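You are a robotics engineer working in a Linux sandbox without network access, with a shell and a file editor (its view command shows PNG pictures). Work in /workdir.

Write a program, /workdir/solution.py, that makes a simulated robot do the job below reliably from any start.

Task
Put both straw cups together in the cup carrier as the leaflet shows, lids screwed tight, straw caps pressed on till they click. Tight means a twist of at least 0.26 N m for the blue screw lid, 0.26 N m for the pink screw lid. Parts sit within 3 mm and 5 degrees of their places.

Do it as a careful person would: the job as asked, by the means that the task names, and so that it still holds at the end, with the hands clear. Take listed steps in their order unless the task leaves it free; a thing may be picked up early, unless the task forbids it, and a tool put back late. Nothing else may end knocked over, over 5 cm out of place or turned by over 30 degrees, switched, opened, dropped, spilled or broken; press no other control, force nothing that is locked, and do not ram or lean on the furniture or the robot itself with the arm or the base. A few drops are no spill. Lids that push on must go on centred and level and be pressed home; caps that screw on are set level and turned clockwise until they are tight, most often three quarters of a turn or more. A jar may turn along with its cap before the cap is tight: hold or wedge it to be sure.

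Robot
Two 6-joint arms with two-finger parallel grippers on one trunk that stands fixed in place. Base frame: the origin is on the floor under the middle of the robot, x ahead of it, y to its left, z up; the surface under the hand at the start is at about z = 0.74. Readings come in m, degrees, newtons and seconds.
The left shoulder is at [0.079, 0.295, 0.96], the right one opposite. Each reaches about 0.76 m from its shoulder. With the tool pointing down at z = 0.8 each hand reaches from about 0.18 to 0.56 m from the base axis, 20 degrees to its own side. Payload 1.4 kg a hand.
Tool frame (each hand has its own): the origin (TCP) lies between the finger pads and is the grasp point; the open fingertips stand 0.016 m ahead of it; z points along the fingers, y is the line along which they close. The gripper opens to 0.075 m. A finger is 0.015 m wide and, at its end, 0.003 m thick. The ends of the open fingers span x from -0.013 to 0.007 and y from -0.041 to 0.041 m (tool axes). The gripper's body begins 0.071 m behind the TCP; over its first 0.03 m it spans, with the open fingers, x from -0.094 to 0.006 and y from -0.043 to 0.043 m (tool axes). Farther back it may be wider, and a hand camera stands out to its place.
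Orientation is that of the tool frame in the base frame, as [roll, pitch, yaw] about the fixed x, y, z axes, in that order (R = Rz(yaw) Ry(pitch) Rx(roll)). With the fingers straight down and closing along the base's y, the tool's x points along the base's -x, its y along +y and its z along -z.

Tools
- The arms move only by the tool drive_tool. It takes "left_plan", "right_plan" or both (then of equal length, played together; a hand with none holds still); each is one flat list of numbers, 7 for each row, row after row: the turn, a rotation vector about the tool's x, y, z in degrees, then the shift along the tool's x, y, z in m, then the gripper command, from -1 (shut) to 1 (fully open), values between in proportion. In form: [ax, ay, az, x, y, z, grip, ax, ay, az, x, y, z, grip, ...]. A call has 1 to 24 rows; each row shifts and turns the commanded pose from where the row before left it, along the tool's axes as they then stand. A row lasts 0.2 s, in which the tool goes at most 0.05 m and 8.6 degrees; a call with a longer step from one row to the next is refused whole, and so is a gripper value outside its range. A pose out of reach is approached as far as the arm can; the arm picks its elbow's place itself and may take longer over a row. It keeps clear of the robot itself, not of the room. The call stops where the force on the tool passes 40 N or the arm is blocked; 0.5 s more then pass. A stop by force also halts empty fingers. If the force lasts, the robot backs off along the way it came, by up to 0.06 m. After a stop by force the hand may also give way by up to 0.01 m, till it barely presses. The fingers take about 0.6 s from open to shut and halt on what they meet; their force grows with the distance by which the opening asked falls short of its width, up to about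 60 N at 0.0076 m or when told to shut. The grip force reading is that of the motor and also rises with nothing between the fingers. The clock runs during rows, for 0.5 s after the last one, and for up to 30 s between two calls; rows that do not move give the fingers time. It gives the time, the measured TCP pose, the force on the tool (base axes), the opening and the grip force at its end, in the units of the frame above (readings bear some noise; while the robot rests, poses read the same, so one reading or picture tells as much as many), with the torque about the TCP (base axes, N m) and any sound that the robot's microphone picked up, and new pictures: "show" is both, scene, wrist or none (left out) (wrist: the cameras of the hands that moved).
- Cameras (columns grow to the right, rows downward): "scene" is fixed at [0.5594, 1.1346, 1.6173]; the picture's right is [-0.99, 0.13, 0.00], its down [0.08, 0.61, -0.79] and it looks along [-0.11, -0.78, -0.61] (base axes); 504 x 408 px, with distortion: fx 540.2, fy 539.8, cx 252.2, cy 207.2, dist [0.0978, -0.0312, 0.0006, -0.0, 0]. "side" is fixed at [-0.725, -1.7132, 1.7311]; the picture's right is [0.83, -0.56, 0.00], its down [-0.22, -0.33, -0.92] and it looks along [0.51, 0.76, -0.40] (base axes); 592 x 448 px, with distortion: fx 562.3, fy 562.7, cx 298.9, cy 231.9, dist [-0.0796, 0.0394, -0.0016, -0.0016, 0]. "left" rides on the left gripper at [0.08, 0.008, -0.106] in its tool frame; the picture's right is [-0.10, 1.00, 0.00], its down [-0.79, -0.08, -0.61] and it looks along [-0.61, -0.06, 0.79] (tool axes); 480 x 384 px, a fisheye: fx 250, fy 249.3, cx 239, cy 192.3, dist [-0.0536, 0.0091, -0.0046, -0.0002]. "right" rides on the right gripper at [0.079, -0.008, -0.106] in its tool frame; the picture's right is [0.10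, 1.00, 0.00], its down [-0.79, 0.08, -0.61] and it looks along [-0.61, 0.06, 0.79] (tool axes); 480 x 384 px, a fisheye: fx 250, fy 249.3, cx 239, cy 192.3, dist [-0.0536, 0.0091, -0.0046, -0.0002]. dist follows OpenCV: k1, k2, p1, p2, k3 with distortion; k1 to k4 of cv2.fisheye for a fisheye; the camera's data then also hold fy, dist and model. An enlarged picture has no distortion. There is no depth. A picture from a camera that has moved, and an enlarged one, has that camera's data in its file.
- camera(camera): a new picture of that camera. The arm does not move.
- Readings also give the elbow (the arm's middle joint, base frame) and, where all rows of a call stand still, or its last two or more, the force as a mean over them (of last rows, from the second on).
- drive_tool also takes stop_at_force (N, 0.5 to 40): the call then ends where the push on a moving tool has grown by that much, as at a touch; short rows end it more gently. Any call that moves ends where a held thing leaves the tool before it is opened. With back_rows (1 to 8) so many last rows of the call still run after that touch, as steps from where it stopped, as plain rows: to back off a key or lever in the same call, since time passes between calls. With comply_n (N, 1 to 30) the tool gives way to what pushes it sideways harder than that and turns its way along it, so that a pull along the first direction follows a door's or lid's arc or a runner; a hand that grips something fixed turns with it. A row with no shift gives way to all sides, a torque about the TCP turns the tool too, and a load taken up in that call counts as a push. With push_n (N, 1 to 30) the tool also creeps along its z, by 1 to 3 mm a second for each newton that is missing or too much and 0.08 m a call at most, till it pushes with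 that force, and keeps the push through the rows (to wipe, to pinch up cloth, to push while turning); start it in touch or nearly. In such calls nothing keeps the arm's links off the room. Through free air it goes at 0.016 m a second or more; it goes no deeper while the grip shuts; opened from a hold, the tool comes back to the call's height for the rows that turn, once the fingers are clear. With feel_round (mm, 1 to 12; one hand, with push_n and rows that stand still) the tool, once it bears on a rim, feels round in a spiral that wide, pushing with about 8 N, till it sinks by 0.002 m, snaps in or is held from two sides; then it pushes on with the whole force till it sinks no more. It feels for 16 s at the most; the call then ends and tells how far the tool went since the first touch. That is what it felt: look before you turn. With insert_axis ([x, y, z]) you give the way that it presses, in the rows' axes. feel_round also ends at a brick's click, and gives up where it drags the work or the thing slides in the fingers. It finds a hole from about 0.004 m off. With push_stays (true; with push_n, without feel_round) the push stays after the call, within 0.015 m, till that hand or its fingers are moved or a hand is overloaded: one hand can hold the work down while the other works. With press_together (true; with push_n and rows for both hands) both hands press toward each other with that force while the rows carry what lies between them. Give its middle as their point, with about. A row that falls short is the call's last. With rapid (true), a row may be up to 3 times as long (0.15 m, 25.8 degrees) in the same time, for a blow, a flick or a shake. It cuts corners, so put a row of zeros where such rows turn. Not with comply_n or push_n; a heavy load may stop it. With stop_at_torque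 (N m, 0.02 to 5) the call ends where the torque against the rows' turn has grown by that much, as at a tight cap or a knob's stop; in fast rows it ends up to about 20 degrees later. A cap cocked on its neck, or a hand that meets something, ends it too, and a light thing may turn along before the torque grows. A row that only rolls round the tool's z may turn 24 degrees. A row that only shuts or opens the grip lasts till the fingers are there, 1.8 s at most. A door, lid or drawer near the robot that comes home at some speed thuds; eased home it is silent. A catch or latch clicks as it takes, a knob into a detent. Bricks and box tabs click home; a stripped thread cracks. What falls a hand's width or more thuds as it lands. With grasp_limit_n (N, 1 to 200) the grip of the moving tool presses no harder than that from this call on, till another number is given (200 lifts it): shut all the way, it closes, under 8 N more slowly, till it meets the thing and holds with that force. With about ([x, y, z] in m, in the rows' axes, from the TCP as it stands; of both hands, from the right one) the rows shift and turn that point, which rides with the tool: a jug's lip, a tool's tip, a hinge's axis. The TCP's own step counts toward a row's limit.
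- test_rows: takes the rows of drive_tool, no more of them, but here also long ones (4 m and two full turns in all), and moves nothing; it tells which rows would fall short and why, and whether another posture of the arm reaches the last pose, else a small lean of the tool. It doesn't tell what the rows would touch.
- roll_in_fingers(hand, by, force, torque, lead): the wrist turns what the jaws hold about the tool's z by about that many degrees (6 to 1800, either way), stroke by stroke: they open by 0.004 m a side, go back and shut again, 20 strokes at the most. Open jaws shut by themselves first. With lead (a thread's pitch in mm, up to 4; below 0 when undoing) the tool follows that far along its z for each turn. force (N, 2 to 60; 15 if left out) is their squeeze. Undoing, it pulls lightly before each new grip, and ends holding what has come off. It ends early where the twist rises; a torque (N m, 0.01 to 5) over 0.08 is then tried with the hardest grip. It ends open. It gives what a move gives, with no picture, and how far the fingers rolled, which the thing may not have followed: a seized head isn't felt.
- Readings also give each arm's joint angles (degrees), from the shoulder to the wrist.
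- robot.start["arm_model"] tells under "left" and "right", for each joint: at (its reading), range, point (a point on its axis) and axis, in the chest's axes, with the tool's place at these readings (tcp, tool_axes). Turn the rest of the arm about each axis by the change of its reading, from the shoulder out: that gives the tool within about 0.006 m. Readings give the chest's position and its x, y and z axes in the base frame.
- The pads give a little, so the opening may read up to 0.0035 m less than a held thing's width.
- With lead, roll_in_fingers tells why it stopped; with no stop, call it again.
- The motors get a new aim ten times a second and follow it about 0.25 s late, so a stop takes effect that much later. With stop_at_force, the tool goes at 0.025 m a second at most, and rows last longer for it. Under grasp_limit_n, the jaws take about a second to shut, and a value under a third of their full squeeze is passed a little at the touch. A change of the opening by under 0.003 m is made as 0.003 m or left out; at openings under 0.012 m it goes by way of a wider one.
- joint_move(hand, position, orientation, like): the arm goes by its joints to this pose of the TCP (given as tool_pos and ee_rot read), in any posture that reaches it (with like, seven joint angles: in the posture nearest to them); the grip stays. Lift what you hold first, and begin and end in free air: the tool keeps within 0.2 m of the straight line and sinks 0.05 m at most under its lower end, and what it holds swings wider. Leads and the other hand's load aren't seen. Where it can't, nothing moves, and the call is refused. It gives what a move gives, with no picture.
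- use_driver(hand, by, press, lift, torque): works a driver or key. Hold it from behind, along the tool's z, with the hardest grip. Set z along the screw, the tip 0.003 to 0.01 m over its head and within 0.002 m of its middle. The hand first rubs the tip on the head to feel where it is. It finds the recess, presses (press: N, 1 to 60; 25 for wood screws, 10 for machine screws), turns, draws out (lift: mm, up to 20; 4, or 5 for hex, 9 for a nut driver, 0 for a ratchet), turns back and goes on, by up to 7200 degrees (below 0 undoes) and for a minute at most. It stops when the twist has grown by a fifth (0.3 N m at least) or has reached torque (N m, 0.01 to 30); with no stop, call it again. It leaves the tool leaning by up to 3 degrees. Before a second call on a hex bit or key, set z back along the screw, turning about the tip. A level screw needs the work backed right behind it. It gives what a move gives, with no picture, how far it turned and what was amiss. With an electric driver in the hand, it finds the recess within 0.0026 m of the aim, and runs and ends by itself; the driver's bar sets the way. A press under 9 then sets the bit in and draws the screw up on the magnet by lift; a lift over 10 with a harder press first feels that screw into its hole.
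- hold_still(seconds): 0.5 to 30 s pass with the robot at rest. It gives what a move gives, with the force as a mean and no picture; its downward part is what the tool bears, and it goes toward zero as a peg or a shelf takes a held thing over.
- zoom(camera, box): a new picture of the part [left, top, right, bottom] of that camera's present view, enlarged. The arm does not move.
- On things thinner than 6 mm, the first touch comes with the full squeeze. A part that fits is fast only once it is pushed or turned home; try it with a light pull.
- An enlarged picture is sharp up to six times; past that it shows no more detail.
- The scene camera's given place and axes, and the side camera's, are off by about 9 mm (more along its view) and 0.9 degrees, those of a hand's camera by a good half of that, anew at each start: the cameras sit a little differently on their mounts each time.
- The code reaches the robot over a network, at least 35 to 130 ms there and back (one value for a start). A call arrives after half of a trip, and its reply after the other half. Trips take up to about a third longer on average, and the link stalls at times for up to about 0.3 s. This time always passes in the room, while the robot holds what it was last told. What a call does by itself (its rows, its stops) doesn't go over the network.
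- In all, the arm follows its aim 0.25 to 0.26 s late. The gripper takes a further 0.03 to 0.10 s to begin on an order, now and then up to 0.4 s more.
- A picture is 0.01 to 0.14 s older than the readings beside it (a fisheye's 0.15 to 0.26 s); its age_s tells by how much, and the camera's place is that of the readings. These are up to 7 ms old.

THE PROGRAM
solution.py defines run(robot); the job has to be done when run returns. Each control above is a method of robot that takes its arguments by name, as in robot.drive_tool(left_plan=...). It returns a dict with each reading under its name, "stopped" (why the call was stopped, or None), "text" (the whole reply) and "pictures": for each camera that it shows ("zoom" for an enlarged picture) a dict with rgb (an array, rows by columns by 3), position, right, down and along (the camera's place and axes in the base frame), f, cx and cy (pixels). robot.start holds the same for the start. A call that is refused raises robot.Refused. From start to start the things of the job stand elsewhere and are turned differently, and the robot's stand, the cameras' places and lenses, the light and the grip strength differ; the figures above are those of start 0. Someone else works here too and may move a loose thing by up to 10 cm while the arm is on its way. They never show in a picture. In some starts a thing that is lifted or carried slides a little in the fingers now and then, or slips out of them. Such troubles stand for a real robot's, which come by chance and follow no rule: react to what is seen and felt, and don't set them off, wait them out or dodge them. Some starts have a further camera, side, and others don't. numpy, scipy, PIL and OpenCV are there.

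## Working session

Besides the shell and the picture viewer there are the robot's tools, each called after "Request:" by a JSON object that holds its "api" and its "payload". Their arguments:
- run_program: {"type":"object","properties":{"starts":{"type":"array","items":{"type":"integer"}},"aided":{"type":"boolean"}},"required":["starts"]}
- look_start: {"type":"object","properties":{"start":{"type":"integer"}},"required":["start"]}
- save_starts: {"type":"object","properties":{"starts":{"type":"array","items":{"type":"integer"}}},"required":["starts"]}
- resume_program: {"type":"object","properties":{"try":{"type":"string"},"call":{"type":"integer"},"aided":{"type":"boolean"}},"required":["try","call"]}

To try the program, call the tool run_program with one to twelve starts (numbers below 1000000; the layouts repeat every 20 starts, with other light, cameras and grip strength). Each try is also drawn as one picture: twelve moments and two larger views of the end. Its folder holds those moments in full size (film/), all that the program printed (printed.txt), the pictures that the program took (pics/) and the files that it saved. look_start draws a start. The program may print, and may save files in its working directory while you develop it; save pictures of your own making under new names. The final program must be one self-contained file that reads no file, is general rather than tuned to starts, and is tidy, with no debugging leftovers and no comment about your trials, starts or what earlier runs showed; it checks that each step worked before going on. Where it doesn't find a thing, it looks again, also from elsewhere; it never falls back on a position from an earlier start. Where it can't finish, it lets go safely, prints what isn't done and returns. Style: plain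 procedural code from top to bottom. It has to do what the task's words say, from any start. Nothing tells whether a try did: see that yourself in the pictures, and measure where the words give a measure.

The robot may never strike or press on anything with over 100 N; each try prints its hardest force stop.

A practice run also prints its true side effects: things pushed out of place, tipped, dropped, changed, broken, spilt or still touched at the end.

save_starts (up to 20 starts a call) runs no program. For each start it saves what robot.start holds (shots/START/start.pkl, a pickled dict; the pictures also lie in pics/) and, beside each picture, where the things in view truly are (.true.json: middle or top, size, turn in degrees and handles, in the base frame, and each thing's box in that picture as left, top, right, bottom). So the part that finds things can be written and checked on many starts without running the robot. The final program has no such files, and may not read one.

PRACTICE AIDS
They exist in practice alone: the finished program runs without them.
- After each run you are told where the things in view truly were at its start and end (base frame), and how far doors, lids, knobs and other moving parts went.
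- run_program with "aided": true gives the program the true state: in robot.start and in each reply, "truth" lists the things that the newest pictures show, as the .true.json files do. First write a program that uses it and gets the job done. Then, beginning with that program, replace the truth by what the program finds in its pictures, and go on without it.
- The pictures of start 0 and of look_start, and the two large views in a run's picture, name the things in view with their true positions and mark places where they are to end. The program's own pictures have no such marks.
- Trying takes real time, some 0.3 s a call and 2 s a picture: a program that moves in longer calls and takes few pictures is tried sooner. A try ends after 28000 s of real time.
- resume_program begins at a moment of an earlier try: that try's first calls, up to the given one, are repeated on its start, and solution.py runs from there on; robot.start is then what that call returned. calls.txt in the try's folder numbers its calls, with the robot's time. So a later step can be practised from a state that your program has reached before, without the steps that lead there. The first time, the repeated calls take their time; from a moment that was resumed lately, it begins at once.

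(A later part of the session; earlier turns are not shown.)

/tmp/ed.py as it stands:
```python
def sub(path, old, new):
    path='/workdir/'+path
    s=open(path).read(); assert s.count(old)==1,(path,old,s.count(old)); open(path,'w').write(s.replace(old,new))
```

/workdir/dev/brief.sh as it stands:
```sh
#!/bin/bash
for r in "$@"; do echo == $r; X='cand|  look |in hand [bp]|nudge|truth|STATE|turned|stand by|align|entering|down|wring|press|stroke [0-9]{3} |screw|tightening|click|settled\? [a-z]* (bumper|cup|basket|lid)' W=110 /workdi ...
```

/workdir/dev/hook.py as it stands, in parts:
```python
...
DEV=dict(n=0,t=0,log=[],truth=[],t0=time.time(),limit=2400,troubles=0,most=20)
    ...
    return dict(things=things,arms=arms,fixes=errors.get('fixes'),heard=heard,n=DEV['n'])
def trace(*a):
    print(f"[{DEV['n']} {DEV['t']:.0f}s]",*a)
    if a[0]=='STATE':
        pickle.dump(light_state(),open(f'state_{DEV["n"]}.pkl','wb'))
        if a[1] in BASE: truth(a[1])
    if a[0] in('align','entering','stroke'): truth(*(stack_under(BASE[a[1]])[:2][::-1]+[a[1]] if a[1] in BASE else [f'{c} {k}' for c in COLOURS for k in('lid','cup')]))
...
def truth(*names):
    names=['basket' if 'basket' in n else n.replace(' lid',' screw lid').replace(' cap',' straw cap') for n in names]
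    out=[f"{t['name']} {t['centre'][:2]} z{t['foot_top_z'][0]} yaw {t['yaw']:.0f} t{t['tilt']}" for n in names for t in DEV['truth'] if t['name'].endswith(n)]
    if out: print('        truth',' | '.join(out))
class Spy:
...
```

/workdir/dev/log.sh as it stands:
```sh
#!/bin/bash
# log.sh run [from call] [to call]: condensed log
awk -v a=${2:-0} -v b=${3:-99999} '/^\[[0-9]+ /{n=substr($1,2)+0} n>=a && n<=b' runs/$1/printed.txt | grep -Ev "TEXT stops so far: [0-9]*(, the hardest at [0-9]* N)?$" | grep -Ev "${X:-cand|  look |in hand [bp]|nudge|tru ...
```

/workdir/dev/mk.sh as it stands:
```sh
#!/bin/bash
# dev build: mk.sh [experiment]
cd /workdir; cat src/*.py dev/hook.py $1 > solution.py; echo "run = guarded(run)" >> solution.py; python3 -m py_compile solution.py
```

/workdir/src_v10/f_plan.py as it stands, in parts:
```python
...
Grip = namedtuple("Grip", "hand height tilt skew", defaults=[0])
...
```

Request:
{"api": "run_program", "payload": {"starts": [61,69,78,90]}}

```text
start 61: the program ran to its end; ended at 850 s after 722 calls; force stops 0; side effects: none; picture: runs/037_start61/film.png
truly, at the start (base frame, m): cup carrier middle [0.406, 0.04, 0.748], turned -17.0 degrees; blue bumper middle [0.489, 0.303, 0.756], turned 67.0 degrees; blue cup middle [0.38, 0.373, 0.787], turned 87.0 degrees; fruit basket middle [0.535, 0.192, 0.779], turned 84.0 degrees; blue straw middle [0.599, 0.028, 0.81], turned 9.0 degrees; pink bumper middle [0.607, -0.158, 0.756], turned -136.0 degrees; pink cup middle [0.486, -0.137, 0.787], turned 23.0 degrees; fruit basket middle [0.606, -0.324, 0.779], turned 139.0 degrees; pink straw middle [0.608, -0.032, 0.81], turned 9.0 degrees; blue screw lid middle [0.631, 0.143, 0.755], turned -156.0 degrees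; blue straw cap middle [0.531, 0.44, 0.749], turned 55.0 degrees; pink screw lid middle [0.294, -0.274, 0.755], turned -70.0 degrees; pink straw cap middle [0.446, -0.283, 0.749], turned 45.0 degrees; straw stand middle [0.603, -0.002, 0.76], turned -81.0 degrees
truly, at the end (base frame, m): cup carrier middle [0.406, 0.041, 0.748], turned -17.0 degrees; blue bumper middle [0.358, 0.06, 0.761], turned 24.0 degrees; blue cup middle [0.357, 0.06, 0.796], turned -83.0 degrees; fruit basket middle [0.357, 0.06, 0.812], turned -56.0 degrees; blue straw middle [0.357, 0.061, 0.842], turned 11.0 degrees; pink bumper middle [0.456, 0.028, 0.761], turned -149.0 degrees; pink cup middle [0.456, 0.028, 0.796], turned -70.0 degrees; fruit basket middle [0.455, 0.027, 0.812], turned 58.0 degrees; pink straw middle [0.455, 0.027, 0.842], turned 19.0 degrees; blue screw lid middle [0.357, 0.06, 0.846], turned -33.0 degrees; blue straw cap middle [0.357, 0.061, 0.903], turned -136.0 degrees; pink screw lid middle [0.456, 0.028, 0.846], turned 54.0 degrees; pink straw cap middle [0.456, 0.028, 0.903], turned -74.0 degrees
mper:67/0.4 pcup:18/1.0 plid:162/0.9 pstraw:20/0.9 pcap:64/0.9 
[692 818s]   look l innov [ 0.1 -0.   0.  -0.6 -0.3 -0.6] carrier:102/1.0 stand:72/0.9 pbumper:58/0.4 blid:25/1.0 plid:80/0.9 bcap:10/0.9 pcap:29/0.9 
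[694 825s] stand by right 72 (13.5, 0.28, 69, 84)
[698 825s]    in hand pink cap 0.69 [29] -0.005 0
[698 825s]   look l innov [ 0.1  0.1 -0.1 -0.1 -0.3  0.2] carrier:102/1.0 stand:84/0.8 pbumper:58/0.3 blid:25/1.0 plid:140/0.8 pstraw:33/0.7 bcap:10/0.8 pcap:30/0.7 
[698 825s]   look r innov [ 0.1  0.1 -0.1  0.7 -0.1 -0.5] carrier:30/1.0 stand:75/1.0 bbumper:25/0.4 pbumper:18/0.7 bcup:20/0.5 pcup:21/0.9 blid:79/1.0 plid:159/0.9 bstraw:20/0.9 pstraw:52/0.9 bcap:32/1.0 pcap:36/0.7 
[698 825s] align pink cap [ 3.19  0.73 -0.66] 4.8 in hand [-1.88  0.19  9.25]
[699 827s]    nudge [0.68 0.17 3.85] [0.   0.   0.12 0.   0.   0.51]
[704 828s]   look l innov [-0.1  0.2  0.   0.5  0.9 -0.3] carrier:104/1.0 stand:73/0.8 pbumper:58/0.3 pcup:10/0.5 blid:17/1.0 plid:138/0.8 pstraw:45/0.8 bcap:16/0.9 pcap:27/0.9 
[704 828s]   look r innov [ 0.1  0.   0.1  0.2 -0.4 -0.6] carrier:31/1.0 stand:76/1.0 bbumper:25/0.5 pbumper:19/0.7 bcup:20/0.5 pcup:21/0.9 blid:79/1.0 plid:157/0.9 bstraw:19/0.9 pstraw:62/0.7 bcap:32/1.0 pcap:36/0.8 
[704 828s] align pink cap [0.29 0.92 2.33] 0.5 in hand [-2.02  0.19  9.1 ]
[704 828s]    nudge [0.29 0.92 2.33] [ 0.    0.    0.   -0.05  0.    0.92]
[709 830s]   look l innov [-0.   0.1 -0.1  0.2  0.1 -0.3] carrier:103/1.0 stand:70/0.9 pbumper:58/0.2 blid:17/1.0 plid:142/0.9 pstraw:46/0.8 bcap:15/0.9 pcap:22/0.9 
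[709 830s]   look r innov [ 0.1 -0.  -0.   0.1 -0.5 -0.4] carrier:31/1.0 stand:76/1.0 bbumper:26/0.5 pbumper:18/0.7 bcup:20/0.3 pcup:20/0.8 blid:79/1.0 plid:154/1.0 bstraw:20/0.9 pstraw:63/0.7 bcap:32/1.0 pcap:36/0.7 
[709 830s] align pink cap [0.21 0.06 2.86] 0.4 in hand [-2.11  0.2   8.95]
[712 835s]    press 12 [-2.   1.3  9. ]
[713 837s]    TEXT heard: snap
[713 837s]    press 20 [ 1.1 -1.8 18.1]
[720 841s]   look l innov [ 0.  -0.  -0.1 -0.4 -0.5  1. ] carrier:108/1.0 stand:112/0.9 pbumper:58/0.3 blid:19/1.0 plid:105/0.8 pstraw:18/0.9 pcap:66/0.9 
[720 841s]   look r innov [ 0.   0.  -0.  -0.1 -0.5 -0. ] carrier:31/1.0 stand:76/1.0 bbumper:27/0.4 pbumper:20/0.7 bcup:20/0.5 pcup:20/0.8 blid:79/1.0 plid:145/0.9 bstraw:20/0.9 pstraw:48/0.8 bcap:32/1.0 pcap:75/1.0 
[720 841s] STATE pink cap False
[720 841s] settled? pink cap [ 0.08  0.03 -0.13] 0.0 0.6
[720 841s] STATE pink cap True
Both cups are together.
[722 850s] real 2539

start 69: the program ran to its end; ended at 878 s after 756 calls; force stops 0; side effects: none; picture: runs/037_start69/film.png
truly, at the start (base frame, m): cup carrier middle [0.4, -0.097, 0.748], turned 24.0 degrees; blue bumper middle [0.251, 0.07, 0.756], turned 156.0 degrees; blue cup middle [0.471, 0.126, 0.787], turned 91.0 degrees; fruit basket middle [0.58, 0.057, 0.779], turned -122.0 degrees; blue straw middle [0.614, -0.034, 0.81], turned -6.0 degrees; pink bumper middle [0.432, -0.276, 0.756], turned -108.0 degrees; pink cup middle [0.586, -0.182, 0.787], turned -1.0 degrees; fruit basket middle [0.479, -0.493, 0.779], turned -170.0 degrees; pink straw middle [0.609, -0.093, 0.81], turned -6.0 degrees; blue screw lid middle [0.36, 0.247, 0.755], turned 81.0 degrees; blue straw cap middle [0.394, 0.019, 0.749], turned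 49.0 degrees; pink screw lid middle [0.655, -0.368, 0.755], turned 156.0 degrees; pink straw cap middle [0.508, -0.305, 0.749], turned 99.0 degrees; straw stand middle [0.612, -0.064, 0.76], turned -96.0 degrees
truly, at the end (base frame, m): cup carrier middle [0.399, -0.097, 0.748], turned 24.0 degrees; blue bumper middle [0.349, -0.116, 0.761], turned 98.0 degrees; blue cup middle [0.35, -0.116, 0.796], turned -61.0 degrees; fruit basket middle [0.35, -0.115, 0.812], turned 89.0 degrees; blue straw middle [0.349, -0.117, 0.842], turned -9.0 degrees; pink bumper middle [0.446, -0.072, 0.761], turned -89.0 degrees; pink cup middle [0.445, -0.071, 0.796], turned -113.0 degrees; fruit basket middle [0.445, -0.072, 0.812], turned 129.0 degrees; pink straw middle [0.445, -0.072, 0.842], turned 8.0 degrees; blue screw lid middle [0.35, -0.116, 0.846], turned 175.0 degrees; blue straw cap middle [0.35, -0.116, 0.903], turned 173.0 degrees; pink screw lid middle [0.445, -0.071, 0.846], turned -37.0 degrees; pink straw cap middle [0.445, -0.071, 0.903], turned -134.0 degrees
[724 849s] stand by left 62 (13.8, 0.28, 68, 79)
[728 849s]    in hand pink cap 0.75 [24] -0.005 0
[728 849s]   look r innov [ 0.3 -0.1 -0.1 -0.1 -0.6  0.3] carrier:135/1.0 stand:83/0.7 pbumper:57/0.3 blid:31/1.0 plid:136/0.9 pstraw:22/0.9 bcap:14/0.8 pcap:22/0.9 
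[728 849s]   look l innov [-0.   0.   0.2 -0.2  0.1 -0.8] carrier:44/0.9 stand:77/0.8 bbumper:44/0.5 bcup:20/0.1 pcup:19/1.0 blid:77/1.0 plid:157/0.9 bstraw:20/1.0 pstraw:43/0.9 bcap:32/1.0 pcap:25/0.8 
[728 849s] align pink cap [-0.36  0.09 -0.16] 1.2 in hand [-1.04  0.27  8.31]
[729 851s]    nudge [ 0.51 -0.98  5.65] [0.   0.   0.   0.   0.33 0.  ]
[730 852s]    nudge [ 0.38 -0.87  5.69] [0.   0.   0.   0.   0.28 0.  ]
[731 853s]    nudge [ 0.39 -0.78  5.37] [0.   0.   0.   0.   0.26 0.  ]
[736 854s]   look r innov [ 0.2 -0.1  0.2 -0.5  0.6  0.7] carrier:137/1.0 stand:86/0.7 pbumper:58/0.3 blid:31/1.0 plid:137/0.8 pstraw:40/0.9 pcap:19/0.8 
[736 854s]   look l innov [-0.1 -0.1  0.  -0.2  0.2 -0.2] carrier:44/0.9 stand:78/0.8 bbumper:45/0.5 bcup:20/0.3 pcup:21/1.0 blid:78/1.0 plid:154/0.9 bstraw:20/1.0 pstraw:71/0.7 bcap:32/1.0 pcap:31/0.6 
[736 854s] align pink cap [-0.79  0.96  5.87] 0.5 in hand [-1.01  0.27  8.12]
[736 854s]    nudge [-0.79  0.96  5.87] [-0.15  0.   -0.05  0.    0.    0.  ]
[737 856s]    nudge [-0.01 -0.42  5.78] [ 0.    0.   -0.06  0.    0.11  0.  ]
[738 857s]    nudge [-0.03 -0.43  5.98] [ 0.    0.   -0.06  0.    0.11  0.  ]
[743 858s]   look r innov [ 0.  -0.   0.  -0.3  0.1 -0.1] carrier:136/1.0 stand:84/0.7 pbumper:59/0.3 blid:31/1.0 plid:134/0.9 pstraw:38/0.9 pcap:19/0.8 
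[743 858s]   look l innov [-0.1 -0.   0.1 -0.1  0.1 -0.3] carrier:44/0.9 stand:78/0.7 bbumper:45/0.5 bcup:20/0.1 pcup:20/0.9 blid:78/0.9 plid:156/0.9 bstraw:19/1.0 pstraw:74/0.6 bcap:32/1.0 pcap:32/0.7 
[743 858s] align pink cap [ 0.01 -0.05  5.17] 0.8 in hand [-1.    0.27  8.16]
[746 862s]    press 12 [ 1.9  1.5 10.7]
[747 864s]    TEXT heard: snap
[747 864s]    press 20 [ 1.5  0.6 17.9]
[754 869s]   look r innov [ 0.  -0.  -0.3  0.8 -1.  -0.3] carrier:139/1.0 stand:119/0.7 pbumper:56/0.3 blid:30/1.0 plid:126/0.8 pstraw:14/0.9 pcap:59/0.9 
[754 869s]   look l innov [-0.1 -0.1  0.1 -0.3  0.4  0. ] carrier:47/0.9 stand:78/0.7 bbumper:48/0.5 bcup:20/0.3 pcup:20/1.0 blid:78/1.0 plid:145/0.8 bstraw:18/1.0 pstraw:47/0.6 bcap:33/1.0 pcap:77/0.9 
[754 869s] STATE pink cap False
[754 869s] settled? pink cap [ 0.09  0.09 -0.08] 0.0 0.6
[754 869s] STATE pink cap True
Both cups are together.
[756 878s] real 2736

start 78: the program ran to its end; ended at 932 s after 842 calls; force stops 0; side effects: none; picture: runs/037_start78/film.png
truly, at the start (base frame, m): cup carrier middle [0.446, -0.008, 0.748], turned -94.0 degrees; blue bumper middle [0.404, 0.277, 0.756], turned 14.0 degrees; blue cup middle [0.441, -0.167, 0.787], turned 106.0 degrees; fruit basket middle [0.581, 0.248, 0.779], turned -59.0 degrees; blue straw middle [0.59, -0.103, 0.81], turned -14.0 degrees; pink bumper middle [0.316, 0.045, 0.756], turned 179.0 degrees; pink cup middle [0.342, -0.235, 0.787], turned 98.0 degrees; fruit basket middle [0.503, -0.441, 0.779], turned -145.0 degrees; pink straw middle [0.576, -0.161, 0.81], turned -14.0 degrees; blue screw lid middle [0.586, 0.07, 0.755], turned -71.0 degrees; blue straw cap middle [0.506, 0.194, 0.749], turned 30.0 degrees; pink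 screw lid middle [0.502, -0.295, 0.755], turned 164.0 degrees; pink straw cap middle [0.35, -0.379, 0.749], turned -50.0 degrees; straw stand middle [0.583, -0.132, 0.76], turned -104.0 degrees
truly, at the end (base frame, m): cup carrier middle [0.446, -0.008, 0.748], turned -95.0 degrees; blue bumper middle [0.452, 0.045, 0.761], turned -34.0 degrees; blue cup middle [0.452, 0.045, 0.796], turned 12.0 degrees; fruit basket middle [0.452, 0.044, 0.812], turned 142.0 degrees; blue straw middle [0.452, 0.044, 0.842], turned 22.0 degrees; pink bumper middle [0.444, -0.061, 0.761], turned 126.0 degrees; pink cup middle [0.444, -0.06, 0.796], turned 5.0 degrees; fruit basket middle [0.443, -0.059, 0.812], turned 136.0 degrees; pink straw middle [0.443, -0.06, 0.842], turned 6.0 degrees; blue screw lid middle [0.452, 0.045, 0.846], turned 67.0 degrees; blue straw cap middle [0.452, 0.045, 0.903], turned 71.0 degrees; pink screw lid middle [0.444, -0.06, 0.846], turned -26.0 degrees; pink straw cap middle [0.443, -0.06, 0.903], turned 133.0 degrees
 [-0.   0.  -0.1  0.3 -0.2  0.2] carrier:235/0.9 stand:106/1.0 bbumper:75/0.6 pbumper:58/0.3 bcup:20/0.3 blid:79/0.9 plid:139/0.9 bstraw:14/1.0 pstraw:47/0.8 bcap:34/1.0 pcap:18/0.7 
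[817 905s]   look l innov [-0.  -0.1  0.  -0.5  0.2 -0. ] carrier:17/0.9 stand:92/0.8 pbumper:21/0.6 pcup:22/0.7 blid:43/1.0 plid:157/0.8 bstraw:12/1.0 pstraw:75/0.8 bcap:32/1.0 pcap:31/0.5 
[817 905s] align pink cap [-0.28 -0.96  5.85] 0.5 in hand [-1.14  0.57  6.58]
[817 905s]    nudge [-0.28 -0.96  5.85] [ 0.    0.    0.   -0.16  0.   -0.67]
[818 908s]    nudge [-0.19  0.67  5.47] [ 0.    0.    0.05  0.   -0.21  0.  ]
[819 908s]    nudge [0.59 0.29 5.69] [ 0.    0.    0.16  0.    0.   -0.06]
[824 910s]   look r innov [-0.1  0.  -0.  -0.3 -0.1 -0. ] carrier:235/1.0 stand:106/1.0 bbumper:74/0.5 pbumper:57/0.4 bcup:19/0.4 blid:78/0.9 plid:140/0.9 bstraw:14/1.0 pstraw:47/0.9 bcap:34/1.0 pcap:19/0.7 
[824 910s]   look l innov [-0.  -0.1  0.  -0.4  0.3 -0.6] carrier:17/1.0 stand:92/0.8 pbumper:22/0.6 pcup:22/0.5 blid:43/1.0 plid:152/1.0 bstraw:12/1.0 pstraw:75/0.7 bcap:31/0.9 pcap:36/0.6 
[824 910s] align pink cap [ 0.79 -0.67  5.78] 0.8 in hand [-1.11  0.56  6.51]
[824 910s]    nudge [ 0.79 -0.67  5.78] [0.   0.   0.08 0.   0.3  0.  ]
[825 912s]    nudge [-0.86  0.52  5.25] [-0.11  0.    0.   -0.1   0.    0.  ]
[826 913s]    nudge [-0.07 -0.59  5.26] [ 0.    0.    0.   -0.08  0.14  0.  ]
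[831 914s]   look r innov [-0.  -0.   0.2 -0.2  0.7  0.1] carrier:237/0.9 stand:106/1.0 bbumper:79/0.6 pbumper:57/0.4 bcup:23/0.2 blid:79/1.0 plid:136/0.9 bstraw:14/0.9 pstraw:45/0.9 bcap:34/1.0 pcap:19/0.7 
[831 914s]   look l innov [-0.1 -0.  -0.  -0.2  0.3 -0. ] carrier:17/1.0 stand:92/0.8 pbumper:22/0.6 pcup:22/0.5 blid:46/1.0 plid:155/0.9 bstraw:12/1.0 pstraw:75/0.7 bcap:31/0.9 pcap:34/0.6 
[831 914s] align pink cap [-0.01  0.34  5.3 ] 1.1 in hand [-1.09  0.55  6.47]
[833 918s]    TEXT heard: snap
[833 918s]    press 12 [ 1.8  1.2 13. ]
[840 922s]   look r innov [ 0.1 -0.1 -0.2  0.7 -1.  -0. ] carrier:249/1.0 stand:106/1.0 bbumper:68/0.4 pbumper:57/0.4 bcup:16/0.2 blid:79/1.0 plid:113/0.8 bstraw:13/1.0 pstraw:18/0.9 bcap:32/1.0 pcap:66/1.0 
[840 922s]   look l innov [-0.  -0.   0.1 -0.7  0.6  0.5] carrier:17/1.0 stand:92/0.8 pbumper:25/0.6 pcup:22/0.5 blid:48/1.0 plid:145/0.9 bstraw:12/1.0 pstraw:45/0.9 bcap:31/0.9 pcap:77/0.8 
[840 922s] STATE pink cap False
[840 922s] settled? pink cap [ 0.06 -0.1  -0.03] 0.0 0.5
[840 922s] STATE pink cap True
Both cups are together.
[842 932s] real 2902

start 90: the program ran to its end; ended at 938 s after 849 calls; force stops 0; side effects: none; picture: runs/037_start90/film.png
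truly, at the start (base frame, m): cup carrier middle [0.453, 0.11, 0.748], turned -96.0 degrees; blue bumper middle [0.311, 0.004, 0.756], turned 3.0 degrees; blue cup middle [0.663, 0.48, 0.787], turned -110.0 degrees; fruit basket middle [0.577, 0.316, 0.779], turned -176.0 degrees; blue straw middle [0.588, 0.036, 0.81], turned -14.0 degrees; pink bumper middle [0.326, 0.17, 0.756], turned 1.0 degrees; pink cup middle [0.429, -0.066, 0.787], turned 108.0 degrees; fruit basket middle [0.525, -0.166, 0.779], turned -138.0 degrees; pink straw middle [0.574, -0.022, 0.81], turned -14.0 degrees; blue screw lid middle [0.482, 0.313, 0.755], turned 103.0 degrees; blue straw cap middle [0.375, 0.294, 0.749], turned 128.0 degrees; pink screw lid middle [0.677, -0.147, 0.755], turned -131.0 degrees; pink straw cap middle [0.408, -0.154, 0.749], turned -51.0 degrees; straw stand middle [0.581, 0.007, 0.76], turned -104.0 degrees
truly, at the end (base frame, m): cup carrier middle [0.452, 0.11, 0.748], turned -97.0 degrees; blue bumper middle [0.461, 0.16, 0.761], turned 16.0 degrees; blue cup middle [0.462, 0.16, 0.796], turned 94.0 degrees; fruit basket middle [0.462, 0.16, 0.812], turned 33.0 degrees; blue straw middle [0.462, 0.161, 0.842], turned 0.0 degrees; pink bumper middle [0.448, 0.057, 0.761], turned -10.0 degrees; pink cup middle [0.448, 0.056, 0.796], turned 1.0 degrees; fruit basket middle [0.448, 0.056, 0.812], turned 129.0 degrees; pink straw middle [0.447, 0.057, 0.842], turned -3.0 degrees; blue screw lid middle [0.462, 0.16, 0.846], turned -74.0 degrees; blue straw cap middle [0.462, 0.161, 0.903], turned -178.0 degrees; pink screw lid middle [0.448, 0.056, 0.846], turned 39.0 degrees; pink straw cap middle [0.448, 0.056, 0.903], turned -140.0 degrees
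r:57/0.4 blid:75/0.9 plid:72/0.9 bcap:26/1.0 pcap:24/0.9 
[808 905s] stand by right 63 (13.8, 0.28, 68, 81)
[814 906s]    in hand pink cap 1.0 [18] 0 0
[814 906s]   look l innov [ 0.2 -0.1 -0.1 -0.6 -0.8 -0.1] carrier:211/1.0 stand:69/0.8 bbumper:58/0.5 pbumper:57/0.2 blid:76/0.9 plid:130/0.8 pstraw:21/0.9 bcap:26/0.9 pcap:17/1.0 
[814 906s]   look r innov [-0.2  0.2  0.1  0.9  0.9  1.8] carrier:100/0.9 stand:53/1.0 bbumper:57/0.8 bcup:91/0.7 pcup:21/0.7 blid:144/0.9 plid:151/0.9 bstraw:50/0.9 pstraw:47/0.7 bcap:50/0.9 pcap:28/0.8 
[814 906s] align pink cap [ 0.65  0.94 -0.28] 1.4 in hand [-1.25  0.21  7.93]
[815 908s]    nudge [1.05 0.9  8.07] [-0.17  0.    0.11  0.    0.    0.  ]
[816 910s]    nudge [-1.08  1.33  5.59] [ 0.    0.    0.   -0.35  0.    0.55]
[817 911s]    nudge [1.42 0.2  5.1 ] [-0.12  0.    0.29  0.    0.    0.  ]
[822 912s]   look l innov [ 0.1 -0.1  0.3  0.5  1.2  0.1] carrier:213/0.9 stand:72/0.7 bbumper:58/0.5 pbumper:57/0.3 blid:74/0.9 plid:131/0.8 pstraw:28/0.8 bcap:25/1.0 pcap:18/0.9 
[822 912s]   look r innov [-0.1  0.1  0.1  0.3  0.1  0.2] carrier:107/1.0 stand:53/1.0 bbumper:58/0.7 bcup:90/0.8 pcup:21/0.8 blid:150/0.9 plid:154/0.9 bstraw:50/0.9 pstraw:62/0.8 bcap:60/0.8 pcap:18/0.8 
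[822 912s] align pink cap [0.74 1.52 3.14] 0.4 in hand [-1.2   0.23  7.74]
[822 912s]    nudge [0.74 1.52 3.14] [-0.21  0.    0.    0.    0.    0.  ]
[832 917s]   look l innov [-0.   0.   0.1  0.1  0.2  0.2] carrier:215/0.9 stand:65/0.8 bbumper:59/0.5 pbumper:57/0.2 blid:75/0.9 plid:132/0.8 pstraw:26/0.9 bcap:26/0.9 pcap:18/0.9 
[832 917s]   look r innov [-0.1  0.  -0.  -0.   0.   0.3] carrier:105/1.0 stand:53/0.9 bbumper:58/0.7 bcup:92/0.8 pcup:21/0.8 blid:148/0.9 plid:154/0.9 bstraw:50/0.9 pstraw:61/0.7 bcap:60/0.8 pcap:22/0.8 
[832 917s] align pink cap [-0.01  0.27  2.83] 0.5 in hand [-1.13  0.23  7.76]
[834 920s]    press 12 [-3.4  2.4  7.2]
[835 922s]    TEXT heard: snap
[835 922s]    press 20 [-3.   2.2 13.8]
[847 930s]   look l innov [ 0.   0.  -0.3 -1.  -1.6 -0.4] carrier:196/1.0 stand:121/0.8 bbumper:57/0.5 pbumper:56/0.3 blid:71/0.9 plid:130/0.9 pstraw:15/0.9 bcap:22/1.0 pcap:60/1.0 
[847 930s]   look r innov [0.  0.1 0.  0.8 0.2 0.3] carrier:95/1.0 stand:53/0.9 bbumper:36/0.6 bcup:94/0.7 pcup:21/0.7 blid:150/0.9 plid:139/0.9 bstraw:50/0.9 pstraw:43/0.7 bcap:77/0.9 pcap:77/1.0 
[847 930s] STATE pink cap False
[847 930s] settled? pink cap [ 0.19 -0.2  -0.05] 0.0 0.8
[847 930s] STATE pink cap True
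Both cups are together.
[849 938s] real 2927
```

```bash
cd /workdir; for r in 037_start61 037_start69 037_start78 037_start90; do echo == $r; dev/brief.sh $r | grep -Ev "plan |^==|settled\? [a-z]* straw|real" | cut -c1-170; grep -c AMISS runs/$r/printed.txt; grep -E "plan " runs/$r/printed.txt | awk '$6>6 || $NF!="None"' | cut -c1-140; done
```

```text
== 037_start61
[15 13s] camera left 1.0 [-1.08  2.53  1.02]
[15 13s] camera right 0.99 [-5.26  4.42 -1.78]
[313 400s] stroke 5 0.56
[404 544s] stroke 5 0.63
[590 708s] settled? blue cap [-0.05  1.19  0.3 ] 1.3 0.5
[614 738s]    TEXT heard: snap
[621 742s] settled? blue cap [ 0.13  0.23 -0.14] 0.0 0.2
[684 802s] settled? pink cap [ 0.54 -0.59  0.33] 0.5 4.8
[713 837s]    TEXT heard: snap
[720 841s] settled? pink cap [ 0.08  0.03 -0.13] 0.0 0.6
Both cups are together.
pink straw:4  pink basket:2  blue lid:5  blue bumper:2  pink bumper:4  pink cap:8  blue cup:2  blue straw:5  pink lid:2  blue cap:4  blue basket:3  pink cup:3  
0
== 037_start69
[15 13s] camera left 0.99 [ 1.54 -2.5   4.48]
[15 13s] camera right 0.98 [ 7.03  3.24 -5.48]
[95 124s]    missing {'pink basket': (array([99]), 0.19)}
[97 126s]    missing {'pink basket': (array([104]), 0.26)}
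[102 132s]    missing {'pink basket': (array([100]), 0.22)}
[162 195s]    missing {'pink basket': (array([90]), 0.06)}
[173 208s]    missing {'pink cap': (array([24]), 0.25)}
[196 237s]    missing {'pink basket': (array([236]), 0.25)}
pink basket: it is not where it was
[315 408s] stroke 5 0.59
[414 548s] stroke 7 0.6
[605 715s] settled? blue cap [0.12 0.16 1.37] 0.4 0.4
[631 750s]    TEXT heard: snap
[638 754s] settled? blue cap [ 0.13  0.15 -0.06] 0.0 1.8
[663 778s] settled? blue cap [ 0.19  0.21 -0.08] 0.0 0.3
[715 831s] settled? pink cap [-0.26  0.29  0.66] 0.1 0.7
[747 864s]    TEXT heard: snap
[754 869s] settled? pink cap [ 0.09  0.09 -0.08] 0.0 0.6
Both cups are together.
pink straw:3  pink basket:3  blue lid:2  blue bumper:4  pink bumper:2  pink cap:6  blue cup:3  blue straw:3  pink lid:3  blue cap:8  blue basket:2  pink cup:2  
0
[553 663s] plan blue cap 11.7 Grip(hand='left', height=0.015, tilt=90, skew=0) 0 None
== 037_start78
[15 13s] camera left 1.0 [-1.11 -1.94  3.52]
[15 13s] camera right 0.98 [-1.51 -9.94 -0.06]
[333 412s] stroke 5 0.56
[429 555s] stroke 5 0.64
[663 752s] settled? blue cap [0.45 1.47 0.17] 1.6 2.8
[711 801s]    TEXT heard: snap
[718 806s] settled? blue cap [ 0.02  0.22 -0.06] 0.0 0.3
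[788 873s] settled? pink cap [ 0.18 -0.42  0.74] 1.0 1.0
[833 918s]    TEXT heard: snap
[840 922s] settled? pink cap [ 0.06 -0.1  -0.03] 0.0 0.5
Both cups are together.
pink straw:3  pink basket:3  blue lid:4  blue bumper:2  pink bumper:5  pink cap:10  blue cup:5  blue straw:8  pink lid:3  blue cap:8  blue basket:3  pink cup:3  
0
== 037_start90
[15 13s] camera left 0.99 [ 0.9  -1.78 -8.65]
[15 13s] camera right 1.0 [ 4.18 -1.15  2.22]
[314 386s] stroke 5 0.64
[435 560s] stroke 5 0.61
[678 771s] settled? blue cap [0.32 0.1  1.26] 0.3 0.4
[735 820s]    TEXT heard: snap
[742 824s] settled? blue cap [ 0.17 -0.04 -0.04] 0.0 0.5
[799 882s] settled? pink cap [ 0.29 -0.03  0.76] 0.3 0.5
[835 922s]    TEXT heard: snap
[847 930s] settled? pink cap [ 0.19 -0.2  -0.05] 0.0 0.8
Both cups are together.
pink straw:5  pink basket:2  blue lid:4  blue bumper:3  pink bumper:2  pink cap:6  blue cup:4  blue straw:4  pink lid:5  blue cap:9  blue basket:2  pink cup:3  
0
```

```bash
cd /workdir; nproc; free -g | head -2; df -h /workdir | tail -1; du -sh runs; cat /sys/fs/cgroup/cpu.max 2>/dev/null
```

```text
2
               total        used        free      shared  buff/cache   available
Mem:               3           0           2           0           1           3
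/dev/vda        252G  9.4G   72G  12% /
7.9G	runs
```

```bash
cd /workdir; python3 - <<'E'
exec(open('/tmp/ed.py').read())
sub('dev/hook.py','''def trace(*a):
    print(f"[{DEV['n']} {DEV['t']:.0f}s]",*a)
''','''import builtins
def to_file(*a):
    with open('trace.txt','a') as f: builtins.print(*a,file=f)
def print(*a):
    builtins.print(*a); to_file(*a)
def trace(*a):
    to_file(f"[{DEV['n']} {DEV['t']:.0f}s]",*a)
''')
sub('dev/hook.py',"if out: print('        truth'","if out: to_file('        truth'")
E
cat > dev/log.sh <<'E'
#!/bin/bash
# log.sh run [from call] [to call]: condensed log
f=/workdir/runs/$1/trace.txt; [ -f $f ] || f=/workdir/runs/$1/printed.txt
awk -v a=${2:-0} -v b=${3:-99999} '/^\[[0-9]+ /{n=substr($1,2)+0} n>=a && n<=b' $f | grep -Ev "TEXT stops so far: [0-9]*(, the hardest at [0-9]* N)?$" | grep -Ev "${X:-cand|  look |in hand [bp]|nudge|truth|STATE|turned|missing|stand by}" | sed 's/ in hand \[.*//; s/Grip(hand=//g; s/height=//g; s/, skew=0//g' | cut -c1-${W:-130}
E
cat > dev/short.sh <<'E'
#!/bin/bash
for r in "$@"; do f=/workdir/runs/$r/trace.txt; echo "== $r cam $(grep -h '] camera' $f | awk '{printf "%s ",$5}') twist $(grep -E '] stroke [0-9]{1,2} ' $f | awk '{printf "%s ",$5}') snaps $(grep -c 'heard: snap' $f) capleans $(grep -E 'settled\? [a-z]+ cap' $f | awk '{printf "%s ",$NF}') amiss $(grep -c AMISS $f) missing $(grep -c ' missing' $f) maxalign $(grep -E '] align' $f | awk '{n[$4" "$5]++} END{for(k in n) if(n[k]>m){m=n[k];b=k}; print b,m}') $(tail -1 $f)"; grep -Ev '^\[|^Both' $f | cut -c1-130; grep 'TEXT' $f | grep -Ev 'heard: snap$|TEXT stops so far: [0-9]*(, the hardest at [0-9]* N)?$' | cut -c1-150 | head -5; done
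E
chmod +x dev/*.sh; dev/mk.sh; cp -r src src_v11
```

```text
(no output)
```

Request:
{"api": "run_program", "payload": {"starts": [76,80,82,83,85,86,91,92]}}

```text
start 76: the program ran to its end; ended at 948 s after 809 calls; force stops 0; side effects: none; picture: runs/038_start76/film.png
truly, at the start (base frame, m): cup carrier middle [0.452, -0.04, 0.748], turned -90.0 degrees; blue bumper middle [0.393, 0.33, 0.756], turned -70.0 degrees; blue cup middle [0.556, 0.048, 0.787], turned -96.0 degrees; fruit basket middle [0.515, 0.202, 0.779], turned 159.0 degrees; blue straw middle [0.571, -0.068, 0.81], turned 7.0 degrees; pink bumper middle [0.398, -0.279, 0.756], turned -83.0 degrees; pink cup middle [0.575, -0.298, 0.787], turned -153.0 degrees; fruit basket middle [0.536, -0.412, 0.779], turned -100.0 degrees; pink straw middle [0.578, -0.128, 0.81], turned 7.0 degrees; blue screw lid middle [0.295, 0.052, 0.755], turned 130.0 degrees; blue straw cap middle [0.306, -0.056, 0.749], turned -157.0 degrees; pink screw lid middle [0.303, -0.127, 0.755], turned 172.0 degrees; pink straw cap middle [0.501, -0.187, 0.749], turned 23.0 degrees; straw stand middle [0.574, -0.098, 0.76], turned -83.0 degrees
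truly, at the end (base frame, m): cup carrier middle [0.452, -0.04, 0.748], turned -90.0 degrees; blue bumper middle [0.456, 0.011, 0.761], turned -85.0 degrees; blue cup middle [0.455, 0.011, 0.796], turned 149.0 degrees; fruit basket middle [0.455, 0.011, 0.812], turned 27.0 degrees; blue straw middle [0.455, 0.011, 0.842], turned 13.0 degrees; pink bumper middle [0.455, -0.094, 0.761], turned -69.0 degrees; pink cup middle [0.455, -0.094, 0.796], turned 112.0 degrees; fruit basket middle [0.456, -0.095, 0.812], turned 173.0 degrees; pink straw middle [0.454, -0.094, 0.842], turned 26.0 degrees; blue screw lid middle [0.455, 0.011, 0.846], turned -98.0 degrees; blue straw cap middle [0.455, 0.011, 0.903], turned 155.0 degrees; pink screw lid middle [0.455, -0.094, 0.846], turned -79.0 degrees; pink straw cap middle [0.454, -0.094, 0.903], turned -70.0 degrees
Both cups are together.

start 80: the program ran to its end; ended at 963 s after 860 calls; force stops 0; side effects: none; picture: runs/038_start80/film.png
truly, at the start (base frame, m): cup carrier middle [0.38, -0.088, 0.748], turned 172.0 degrees; blue bumper middle [0.427, 0.312, 0.756], turned 15.0 degrees; blue cup middle [0.524, 0.31, 0.787], turned -95.0 degrees; fruit basket middle [0.603, 0.244, 0.779], turned -90.0 degrees; blue straw middle [0.591, 0.023, 0.81], turned 10.0 degrees; pink bumper middle [0.591, -0.183, 0.756], turned -31.0 degrees; pink cup middle [0.488, 0.089, 0.787], turned -71.0 degrees; fruit basket middle [0.548, -0.292, 0.779], turned -79.0 degrees; pink straw middle [0.601, -0.037, 0.81], turned 10.0 degrees; blue screw lid middle [0.594, 0.437, 0.755], turned -153.0 degrees; blue straw cap middle [0.314, 0.149, 0.749], turned 17.0 degrees; pink screw lid middle [0.396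, -0.393, 0.755], turned -80.0 degrees; pink straw cap middle [0.412, 0.016, 0.749], turned -76.0 degrees; straw stand middle [0.596, -0.007, 0.76], turned -80.0 degrees
truly, at the end (base frame, m): cup carrier middle [0.38, -0.088, 0.748], turned 172.0 degrees; blue bumper middle [0.43, -0.098, 0.761], turned -49.0 degrees; blue cup middle [0.43, -0.097, 0.796], turned 96.0 degrees; fruit basket middle [0.43, -0.098, 0.812], turned 101.0 degrees; blue straw middle [0.431, -0.098, 0.842], turned -2.0 degrees; pink bumper middle [0.328, -0.084, 0.761], turned -31.0 degrees; pink cup middle [0.328, -0.084, 0.796], turned 133.0 degrees; fruit basket middle [0.327, -0.085, 0.812], turned -158.0 degrees; pink straw middle [0.327, -0.084, 0.842], turned 12.0 degrees; blue screw lid middle [0.43, -0.097, 0.846], turned -75.0 degrees; blue straw cap middle [0.43, -0.098, 0.903], turned 61.0 degrees; pink screw lid middle [0.328, -0.084, 0.846], turned 87.0 degrees; pink straw cap middle [0.328, -0.084, 0.903], turned 60.0 degrees
Both cups are together.

start 82: the program ran to its end; ended at 898 s after 778 calls; force stops 0; side effects: none; picture: runs/038_start82/film.png
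truly, at the start (base frame, m): cup carrier middle [0.424, -0.114, 0.748], turned -2.0 degrees; blue bumper middle [0.259, -0.053, 0.756], turned 142.0 degrees; blue cup middle [0.567, -0.008, 0.787], turned -79.0 degrees; fruit basket middle [0.404, 0.004, 0.779], turned -142.0 degrees; blue straw middle [0.612, -0.106, 0.81], turned 3.0 degrees; pink bumper middle [0.454, -0.239, 0.756], turned -73.0 degrees; pink cup middle [0.433, -0.333, 0.787], turned 56.0 degrees; fruit basket middle [0.666, -0.36, 0.779], turned -141.0 degrees; pink straw middle [0.615, -0.166, 0.81], turned 3.0 degrees; blue screw lid middle [0.412, 0.166, 0.755], turned -122.0 degrees; blue straw cap middle [0.601, 0.249, 0.749], turned -159.0 degrees; pink screw lid middle [0.575, -0.327, 0.755], turned -104.0 degrees; pink straw cap middle [0.524, -0.215, 0.749], turned -100.0 degrees
truly, at the end (base frame, m): cup carrier middle [0.423, -0.113, 0.748], turned -2.0 degrees; blue bumper middle [0.373, -0.108, 0.761], turned 56.0 degrees; blue cup middle [0.373, -0.108, 0.796], turned 157.0 degrees; fruit basket middle [0.373, -0.108, 0.812], turned 80.0 degrees; blue straw middle [0.372, -0.109, 0.842], turned 2.0 degrees; pink bumper middle [0.475, -0.112, 0.761], turned -95.0 degrees; pink cup middle [0.476, -0.112, 0.796], turned -41.0 degrees; fruit basket middle [0.476, -0.112, 0.812], turned 117.0 degrees; pink straw middle [0.475, -0.113, 0.842], turned 17.0 degrees; blue screw lid middle [0.373, -0.108, 0.846], turned -29.0 degrees; blue straw cap middle [0.373, -0.108, 0.903], turned 39.0 degrees; pink screw lid middle [0.476, -0.112, 0.846], turned 62.0 degrees; pink straw cap middle [0.476, -0.112, 0.903], turned -95.0 degrees
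Both cups are together.

start 83: the program ran to its end; ended at 1066 s after 888 calls; force stops 0; side effects: none; picture: runs/038_start83/film.png
truly, at the start (base frame, m): cup carrier middle [0.537, 0.113, 0.748], turned 81.0 degrees; blue bumper middle [0.281, -0.122, 0.756], turned 36.0 degrees; blue cup middle [0.7, 0.179, 0.787], turned -87.0 degrees; fruit basket middle [0.423, 0.032, 0.779], turned 52.0 degrees; blue straw middle [0.56, -0.051, 0.81], turned 3.0 degrees; pink bumper middle [0.422, -0.105, 0.756], turned -164.0 degrees; pink cup middle [0.374, -0.506, 0.787], turned 40.0 degrees; fruit basket middle [0.587, -0.459, 0.779], turned 176.0 degrees; pink straw middle [0.562, -0.111, 0.81], turned 3.0 degrees; blue screw lid middle [0.323, -0.001, 0.755], turned -92.0 degrees; blue straw cap middle [0.574, 0.355, 0.749], turned -110.0 degrees; pink screw lid middle [0.359, -0.232, 0.755], turned 168.0 degrees; pink straw cap middle [0.547, -0.28, 0.749], turned 133.0 degrees; straw stand middle [0.561, -0.081, 0.76], turned -87.0 degrees
truly, at the end (base frame, m): cup carrier middle [0.536, 0.107, 0.748], turned 81.0 degrees; blue bumper middle [0.524, 0.058, 0.761], turned 34.0 degrees; blue cup middle [0.524, 0.058, 0.796], turned 137.0 degrees; fruit basket middle [0.524, 0.058, 0.812], turned -70.0 degrees; blue straw middle [0.523, 0.058, 0.842], turned 11.0 degrees; pink bumper middle [0.54, 0.16, 0.761], turned -166.0 degrees; pink cup middle [0.54, 0.16, 0.796], turned -84.0 degrees; fruit basket middle [0.54, 0.16, 0.812], turned 84.0 degrees; pink straw middle [0.54, 0.16, 0.842], turned 39.0 degrees; blue screw lid middle [0.524, 0.058, 0.846], turned 66.0 degrees; blue straw cap middle [0.524, 0.058, 0.903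], turned -125.0 degrees; pink screw lid middle [0.54, 0.16, 0.846], turned -6.0 degrees; pink straw cap middle [0.54, 0.16, 0.903], turned -147.0 degrees
pink basket: it is not where it was
Both cups are together.

start 85: the program ran to its end; ended at 990 s after 861 calls; force stops 0; side effects: none; picture: runs/038_start85/film.png
truly, at the start (base frame, m): cup carrier middle [0.452, -0.14, 0.748], turned -90.0 degrees; blue bumper middle [0.394, 0.027, 0.756], turned 171.0 degrees; blue cup middle [0.245, -0.013, 0.787], turned -27.0 degrees; fruit basket middle [0.591, 0.222, 0.779], turned -90.0 degrees; blue straw middle [0.555, -0.178, 0.81], turned 13.0 degrees; pink bumper middle [0.392, -0.474, 0.756], turned 13.0 degrees; pink cup middle [0.494, -0.336, 0.787], turned -178.0 degrees; fruit basket middle [0.351, -0.365, 0.779], turned -154.0 degrees; pink straw middle [0.569, -0.237, 0.81], turned 13.0 degrees; blue screw lid middle [0.434, 0.191, 0.755], turned 141.0 degrees; blue straw cap middle [0.594, -0.058, 0.749], turned 21.0 degrees; pink screw lid middle [0.32, -0.282, 0.755], turned -159.0 degrees; pink straw cap middle [0.717, -0.339, 0.749], turned 11.0 degrees; straw stand middle [0.562, -0.208, 0.76], turned -77.0 degrees
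truly, at the end (base frame, m): cup carrier middle [0.451, -0.141, 0.748], turned -89.0 degrees; blue bumper middle [0.452, -0.09, 0.761], turned 143.0 degrees; blue cup middle [0.452, -0.089, 0.796], turned 122.0 degrees; fruit basket middle [0.453, -0.089, 0.812], turned 117.0 degrees; blue straw middle [0.452, -0.089, 0.842], turned 20.0 degrees; pink bumper middle [0.455, -0.192, 0.761], turned 38.0 degrees; pink cup middle [0.455, -0.192, 0.796], turned 134.0 degrees; fruit basket middle [0.454, -0.191, 0.812], turned 118.0 degrees; pink straw middle [0.454, -0.192, 0.842], turned 35.0 degrees; blue screw lid middle [0.452, -0.089, 0.846], turned -95.0 degrees; blue straw cap middle [0.452, -0.089, 0.903], turned 127.0 degrees; pink screw lid middle [0.455, -0.192, 0.846], turned 25.0 degrees; pink straw cap middle [0.455, -0.192, 0.903], turned -89.0 degrees
pink cup: it has slipped out of the fingers
blue lid: it is not where it was
Both cups are together.

start 86: the program ran to its end; ended at 931 s after 784 calls; force stops 0; side effects: none; picture: runs/038_start86/film.png
truly, at the start (base frame, m): cup carrier middle [0.32, -0.143, 0.748], turned -121.0 degrees; blue bumper middle [0.503, 0.133, 0.756], turned 116.0 degrees; blue cup middle [0.614, -0.022, 0.787], turned -85.0 degrees; fruit basket middle [0.304, 0.034, 0.779], turned -144.0 degrees; blue straw middle [0.532, -0.097, 0.81], turned 0.0 degrees; pink bumper middle [0.428, -0.318, 0.756], turned 32.0 degrees; pink cup middle [0.568, -0.269, 0.787], turned 7.0 degrees; fruit basket middle [0.467, -0.232, 0.779], turned -71.0 degrees; pink straw middle [0.532, -0.157, 0.81], turned 0.0 degrees; blue screw lid middle [0.41, 0.145, 0.755], turned 66.0 degrees; blue straw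 cap middle [0.59, 0.068, 0.749], turned -8.0 degrees; pink screw lid middle [0.613, -0.427, 0.755], turned 53.0 degrees; pink straw cap middle [0.487, -0.493, 0.749], turned -83.0 degrees; straw stand middle [0.532, -0.127, 0.76], turned -90.0 degrees
truly, at the end (base frame, m): cup carrier middle [0.32, -0.143, 0.748], turned -121.0 degrees; blue bumper middle [0.35, -0.101, 0.761], turned 48.0 degrees; blue cup middle [0.35, -0.101, 0.796], turned 136.0 degrees; fruit basket middle [0.35, -0.101, 0.812], turned 63.0 degrees; blue straw middle [0.349, -0.101, 0.842], turned -6.0 degrees; pink bumper middle [0.296, -0.19, 0.761], turned 113.0 degrees; pink cup middle [0.296, -0.19, 0.796], turned -59.0 degrees; fruit basket middle [0.297, -0.189, 0.812], turned -180.0 degrees; pink straw middle [0.295, -0.19, 0.842], turned 10.0 degrees; blue screw lid middle [0.35, -0.101, 0.846], turned -170.0 degrees; blue straw cap middle [0.35, -0.102, 0.903], turned 56.0 degrees; pink screw lid middle [0.296, -0.19, 0.846], turned -95.0 degrees; pink straw cap middle [0.296, -0.19, 0.903], turned -54.0 degrees
Both cups are together.

start 91: the program ran to its end; ended at 523 s after 398 calls; force stops 0; side effects: none; picture: runs/038_start91/film.png
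truly, at the start (base frame, m): cup carrier middle [0.453, 0.005, 0.748], turned -4.0 degrees; blue bumper middle [0.714, 0.285, 0.756], turned -110.0 degrees; blue cup middle [0.659, 0.086, 0.787], turned -158.0 degrees; fruit basket middle [0.445, 0.117, 0.779], turned 87.0 degrees; blue straw middle [0.672, -0.027, 0.81], turned -14.0 degrees; pink bumper middle [0.679, -0.263, 0.756], turned 103.0 degrees; pink cup middle [0.495, -0.137, 0.787], turned -60.0 degrees; fruit basket middle [0.562, -0.272, 0.779], turned 103.0 degrees; pink straw middle [0.657, -0.085, 0.81], turned -14.0 degrees; blue screw lid middle [0.579, 0.205, 0.755], turned 157.0 degrees; blue straw cap middle [0.592, 0.089, 0.749], turned 154.0 degrees; pink screw lid middle [0.385, -0.33, 0.755], turned -68.0 degrees; pink straw cap middle [0.459, -0.268, 0.749], turned 12.0 degrees; straw stand middle [0.664, -0.056, 0.76], turned -104.0 degrees
truly, at the end (base frame, m): cup carrier middle [0.453, 0.004, 0.748], turned -4.0 degrees; blue bumper middle [0.402, 0.01, 0.761], turned -163.0 degrees; blue cup middle [0.402, 0.01, 0.796], turned 65.0 degrees; fruit basket middle [0.401, 0.01, 0.812], turned -50.0 degrees; blue straw middle [0.401, 0.01, 0.842], turned 10.0 degrees; pink bumper middle [0.757, -0.272, 0.756], turned 105.0 degrees; pink cup middle [0.495, -0.137, 0.787], turned -60.0 degrees; fruit basket middle [0.562, -0.272, 0.779], turned 103.0 degrees; pink straw middle [0.657, -0.086, 0.81], turned -14.0 degrees; blue screw lid middle [0.402, 0.01, 0.846], turned -95.0 degrees; blue straw cap middle [0.401, 0.01, 0.903], turned 136.0 degrees; pink screw lid middle [0.385, -0.33, 0.755], turned -68.0 degrees; pink straw cap middle [0.459, -0.268, 0.749], turned 12.0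 degrees
pink bumper: it is not where it was
pink bumper: no hand can move it
pink bumper: no hand can move it
pink bumper: no hand can move it
pink bumper: no hand can move it
pink bumper: no hand can move it
Not done: pink bumper, pink cup, pink basket, pink lid, pink straw, pink cap

start 92: the program ran to its end; ended at 861 s after 732 calls; force stops 0; side effects: none; picture: runs/038_start92/film.png
truly, at the start (base frame, m): cup carrier middle [0.345, -0.158, 0.748], turned -85.0 degrees; blue bumper middle [0.28, 0.054, 0.756], turned 9.0 degrees; blue cup middle [0.603, 0.061, 0.787], turned -41.0 degrees; fruit basket middle [0.492, 0.267, 0.779], turned 10.0 degrees; blue straw middle [0.488, -0.1, 0.81], turned 20.0 degrees; pink bumper middle [0.537, -0.251, 0.756], turned -8.0 degrees; pink cup middle [0.473, -0.352, 0.787], turned 23.0 degrees; fruit basket middle [0.623, -0.46, 0.779], turned -6.0 degrees; pink straw middle [0.508, -0.157, 0.81], turned 20.0 degrees; blue screw lid middle [0.402, 0.07, 0.755], turned -45.0 degrees; blue straw cap middle [0.49, -0.023, 0.749], turned -78.0 degrees; pink screw lid middle [0.383, -0.351, 0.755], turned 175.0 degrees; pink straw cap middle [0.643, -0.27, 0.749], turned -89.0 degrees; straw stand middle [0.498, -0.129, 0.76], turned -70.0 degrees
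truly, at the end (base frame, m): cup carrier middle [0.345, -0.159, 0.748], turned -85.0 degrees; blue bumper middle [0.344, -0.107, 0.761], turned -39.0 degrees; blue cup middle [0.344, -0.106, 0.796], turned 164.0 degrees; fruit basket middle [0.344, -0.106, 0.812], turned -172.0 degrees; blue straw middle [0.343, -0.106, 0.842], turned 19.0 degrees; pink bumper middle [0.353, -0.211, 0.761], turned -9.0 degrees; pink cup middle [0.353, -0.211, 0.796], turned -72.0 degrees; fruit basket middle [0.354, -0.211, 0.812], turned -90.0 degrees; pink straw middle [0.353, -0.211, 0.842], turned 28.0 degrees; blue screw lid middle [0.344, -0.106, 0.846], turned 75.0 degrees; blue straw cap middle [0.344, -0.106, 0.903], turned 63.0 degrees; pink screw lid middle [0.353, -0.211, 0.846], turned -17.0 degrees; pink straw cap middle [0.353, -0.211, 0.903], turned 119.0 degrees
Both cups are together.
```

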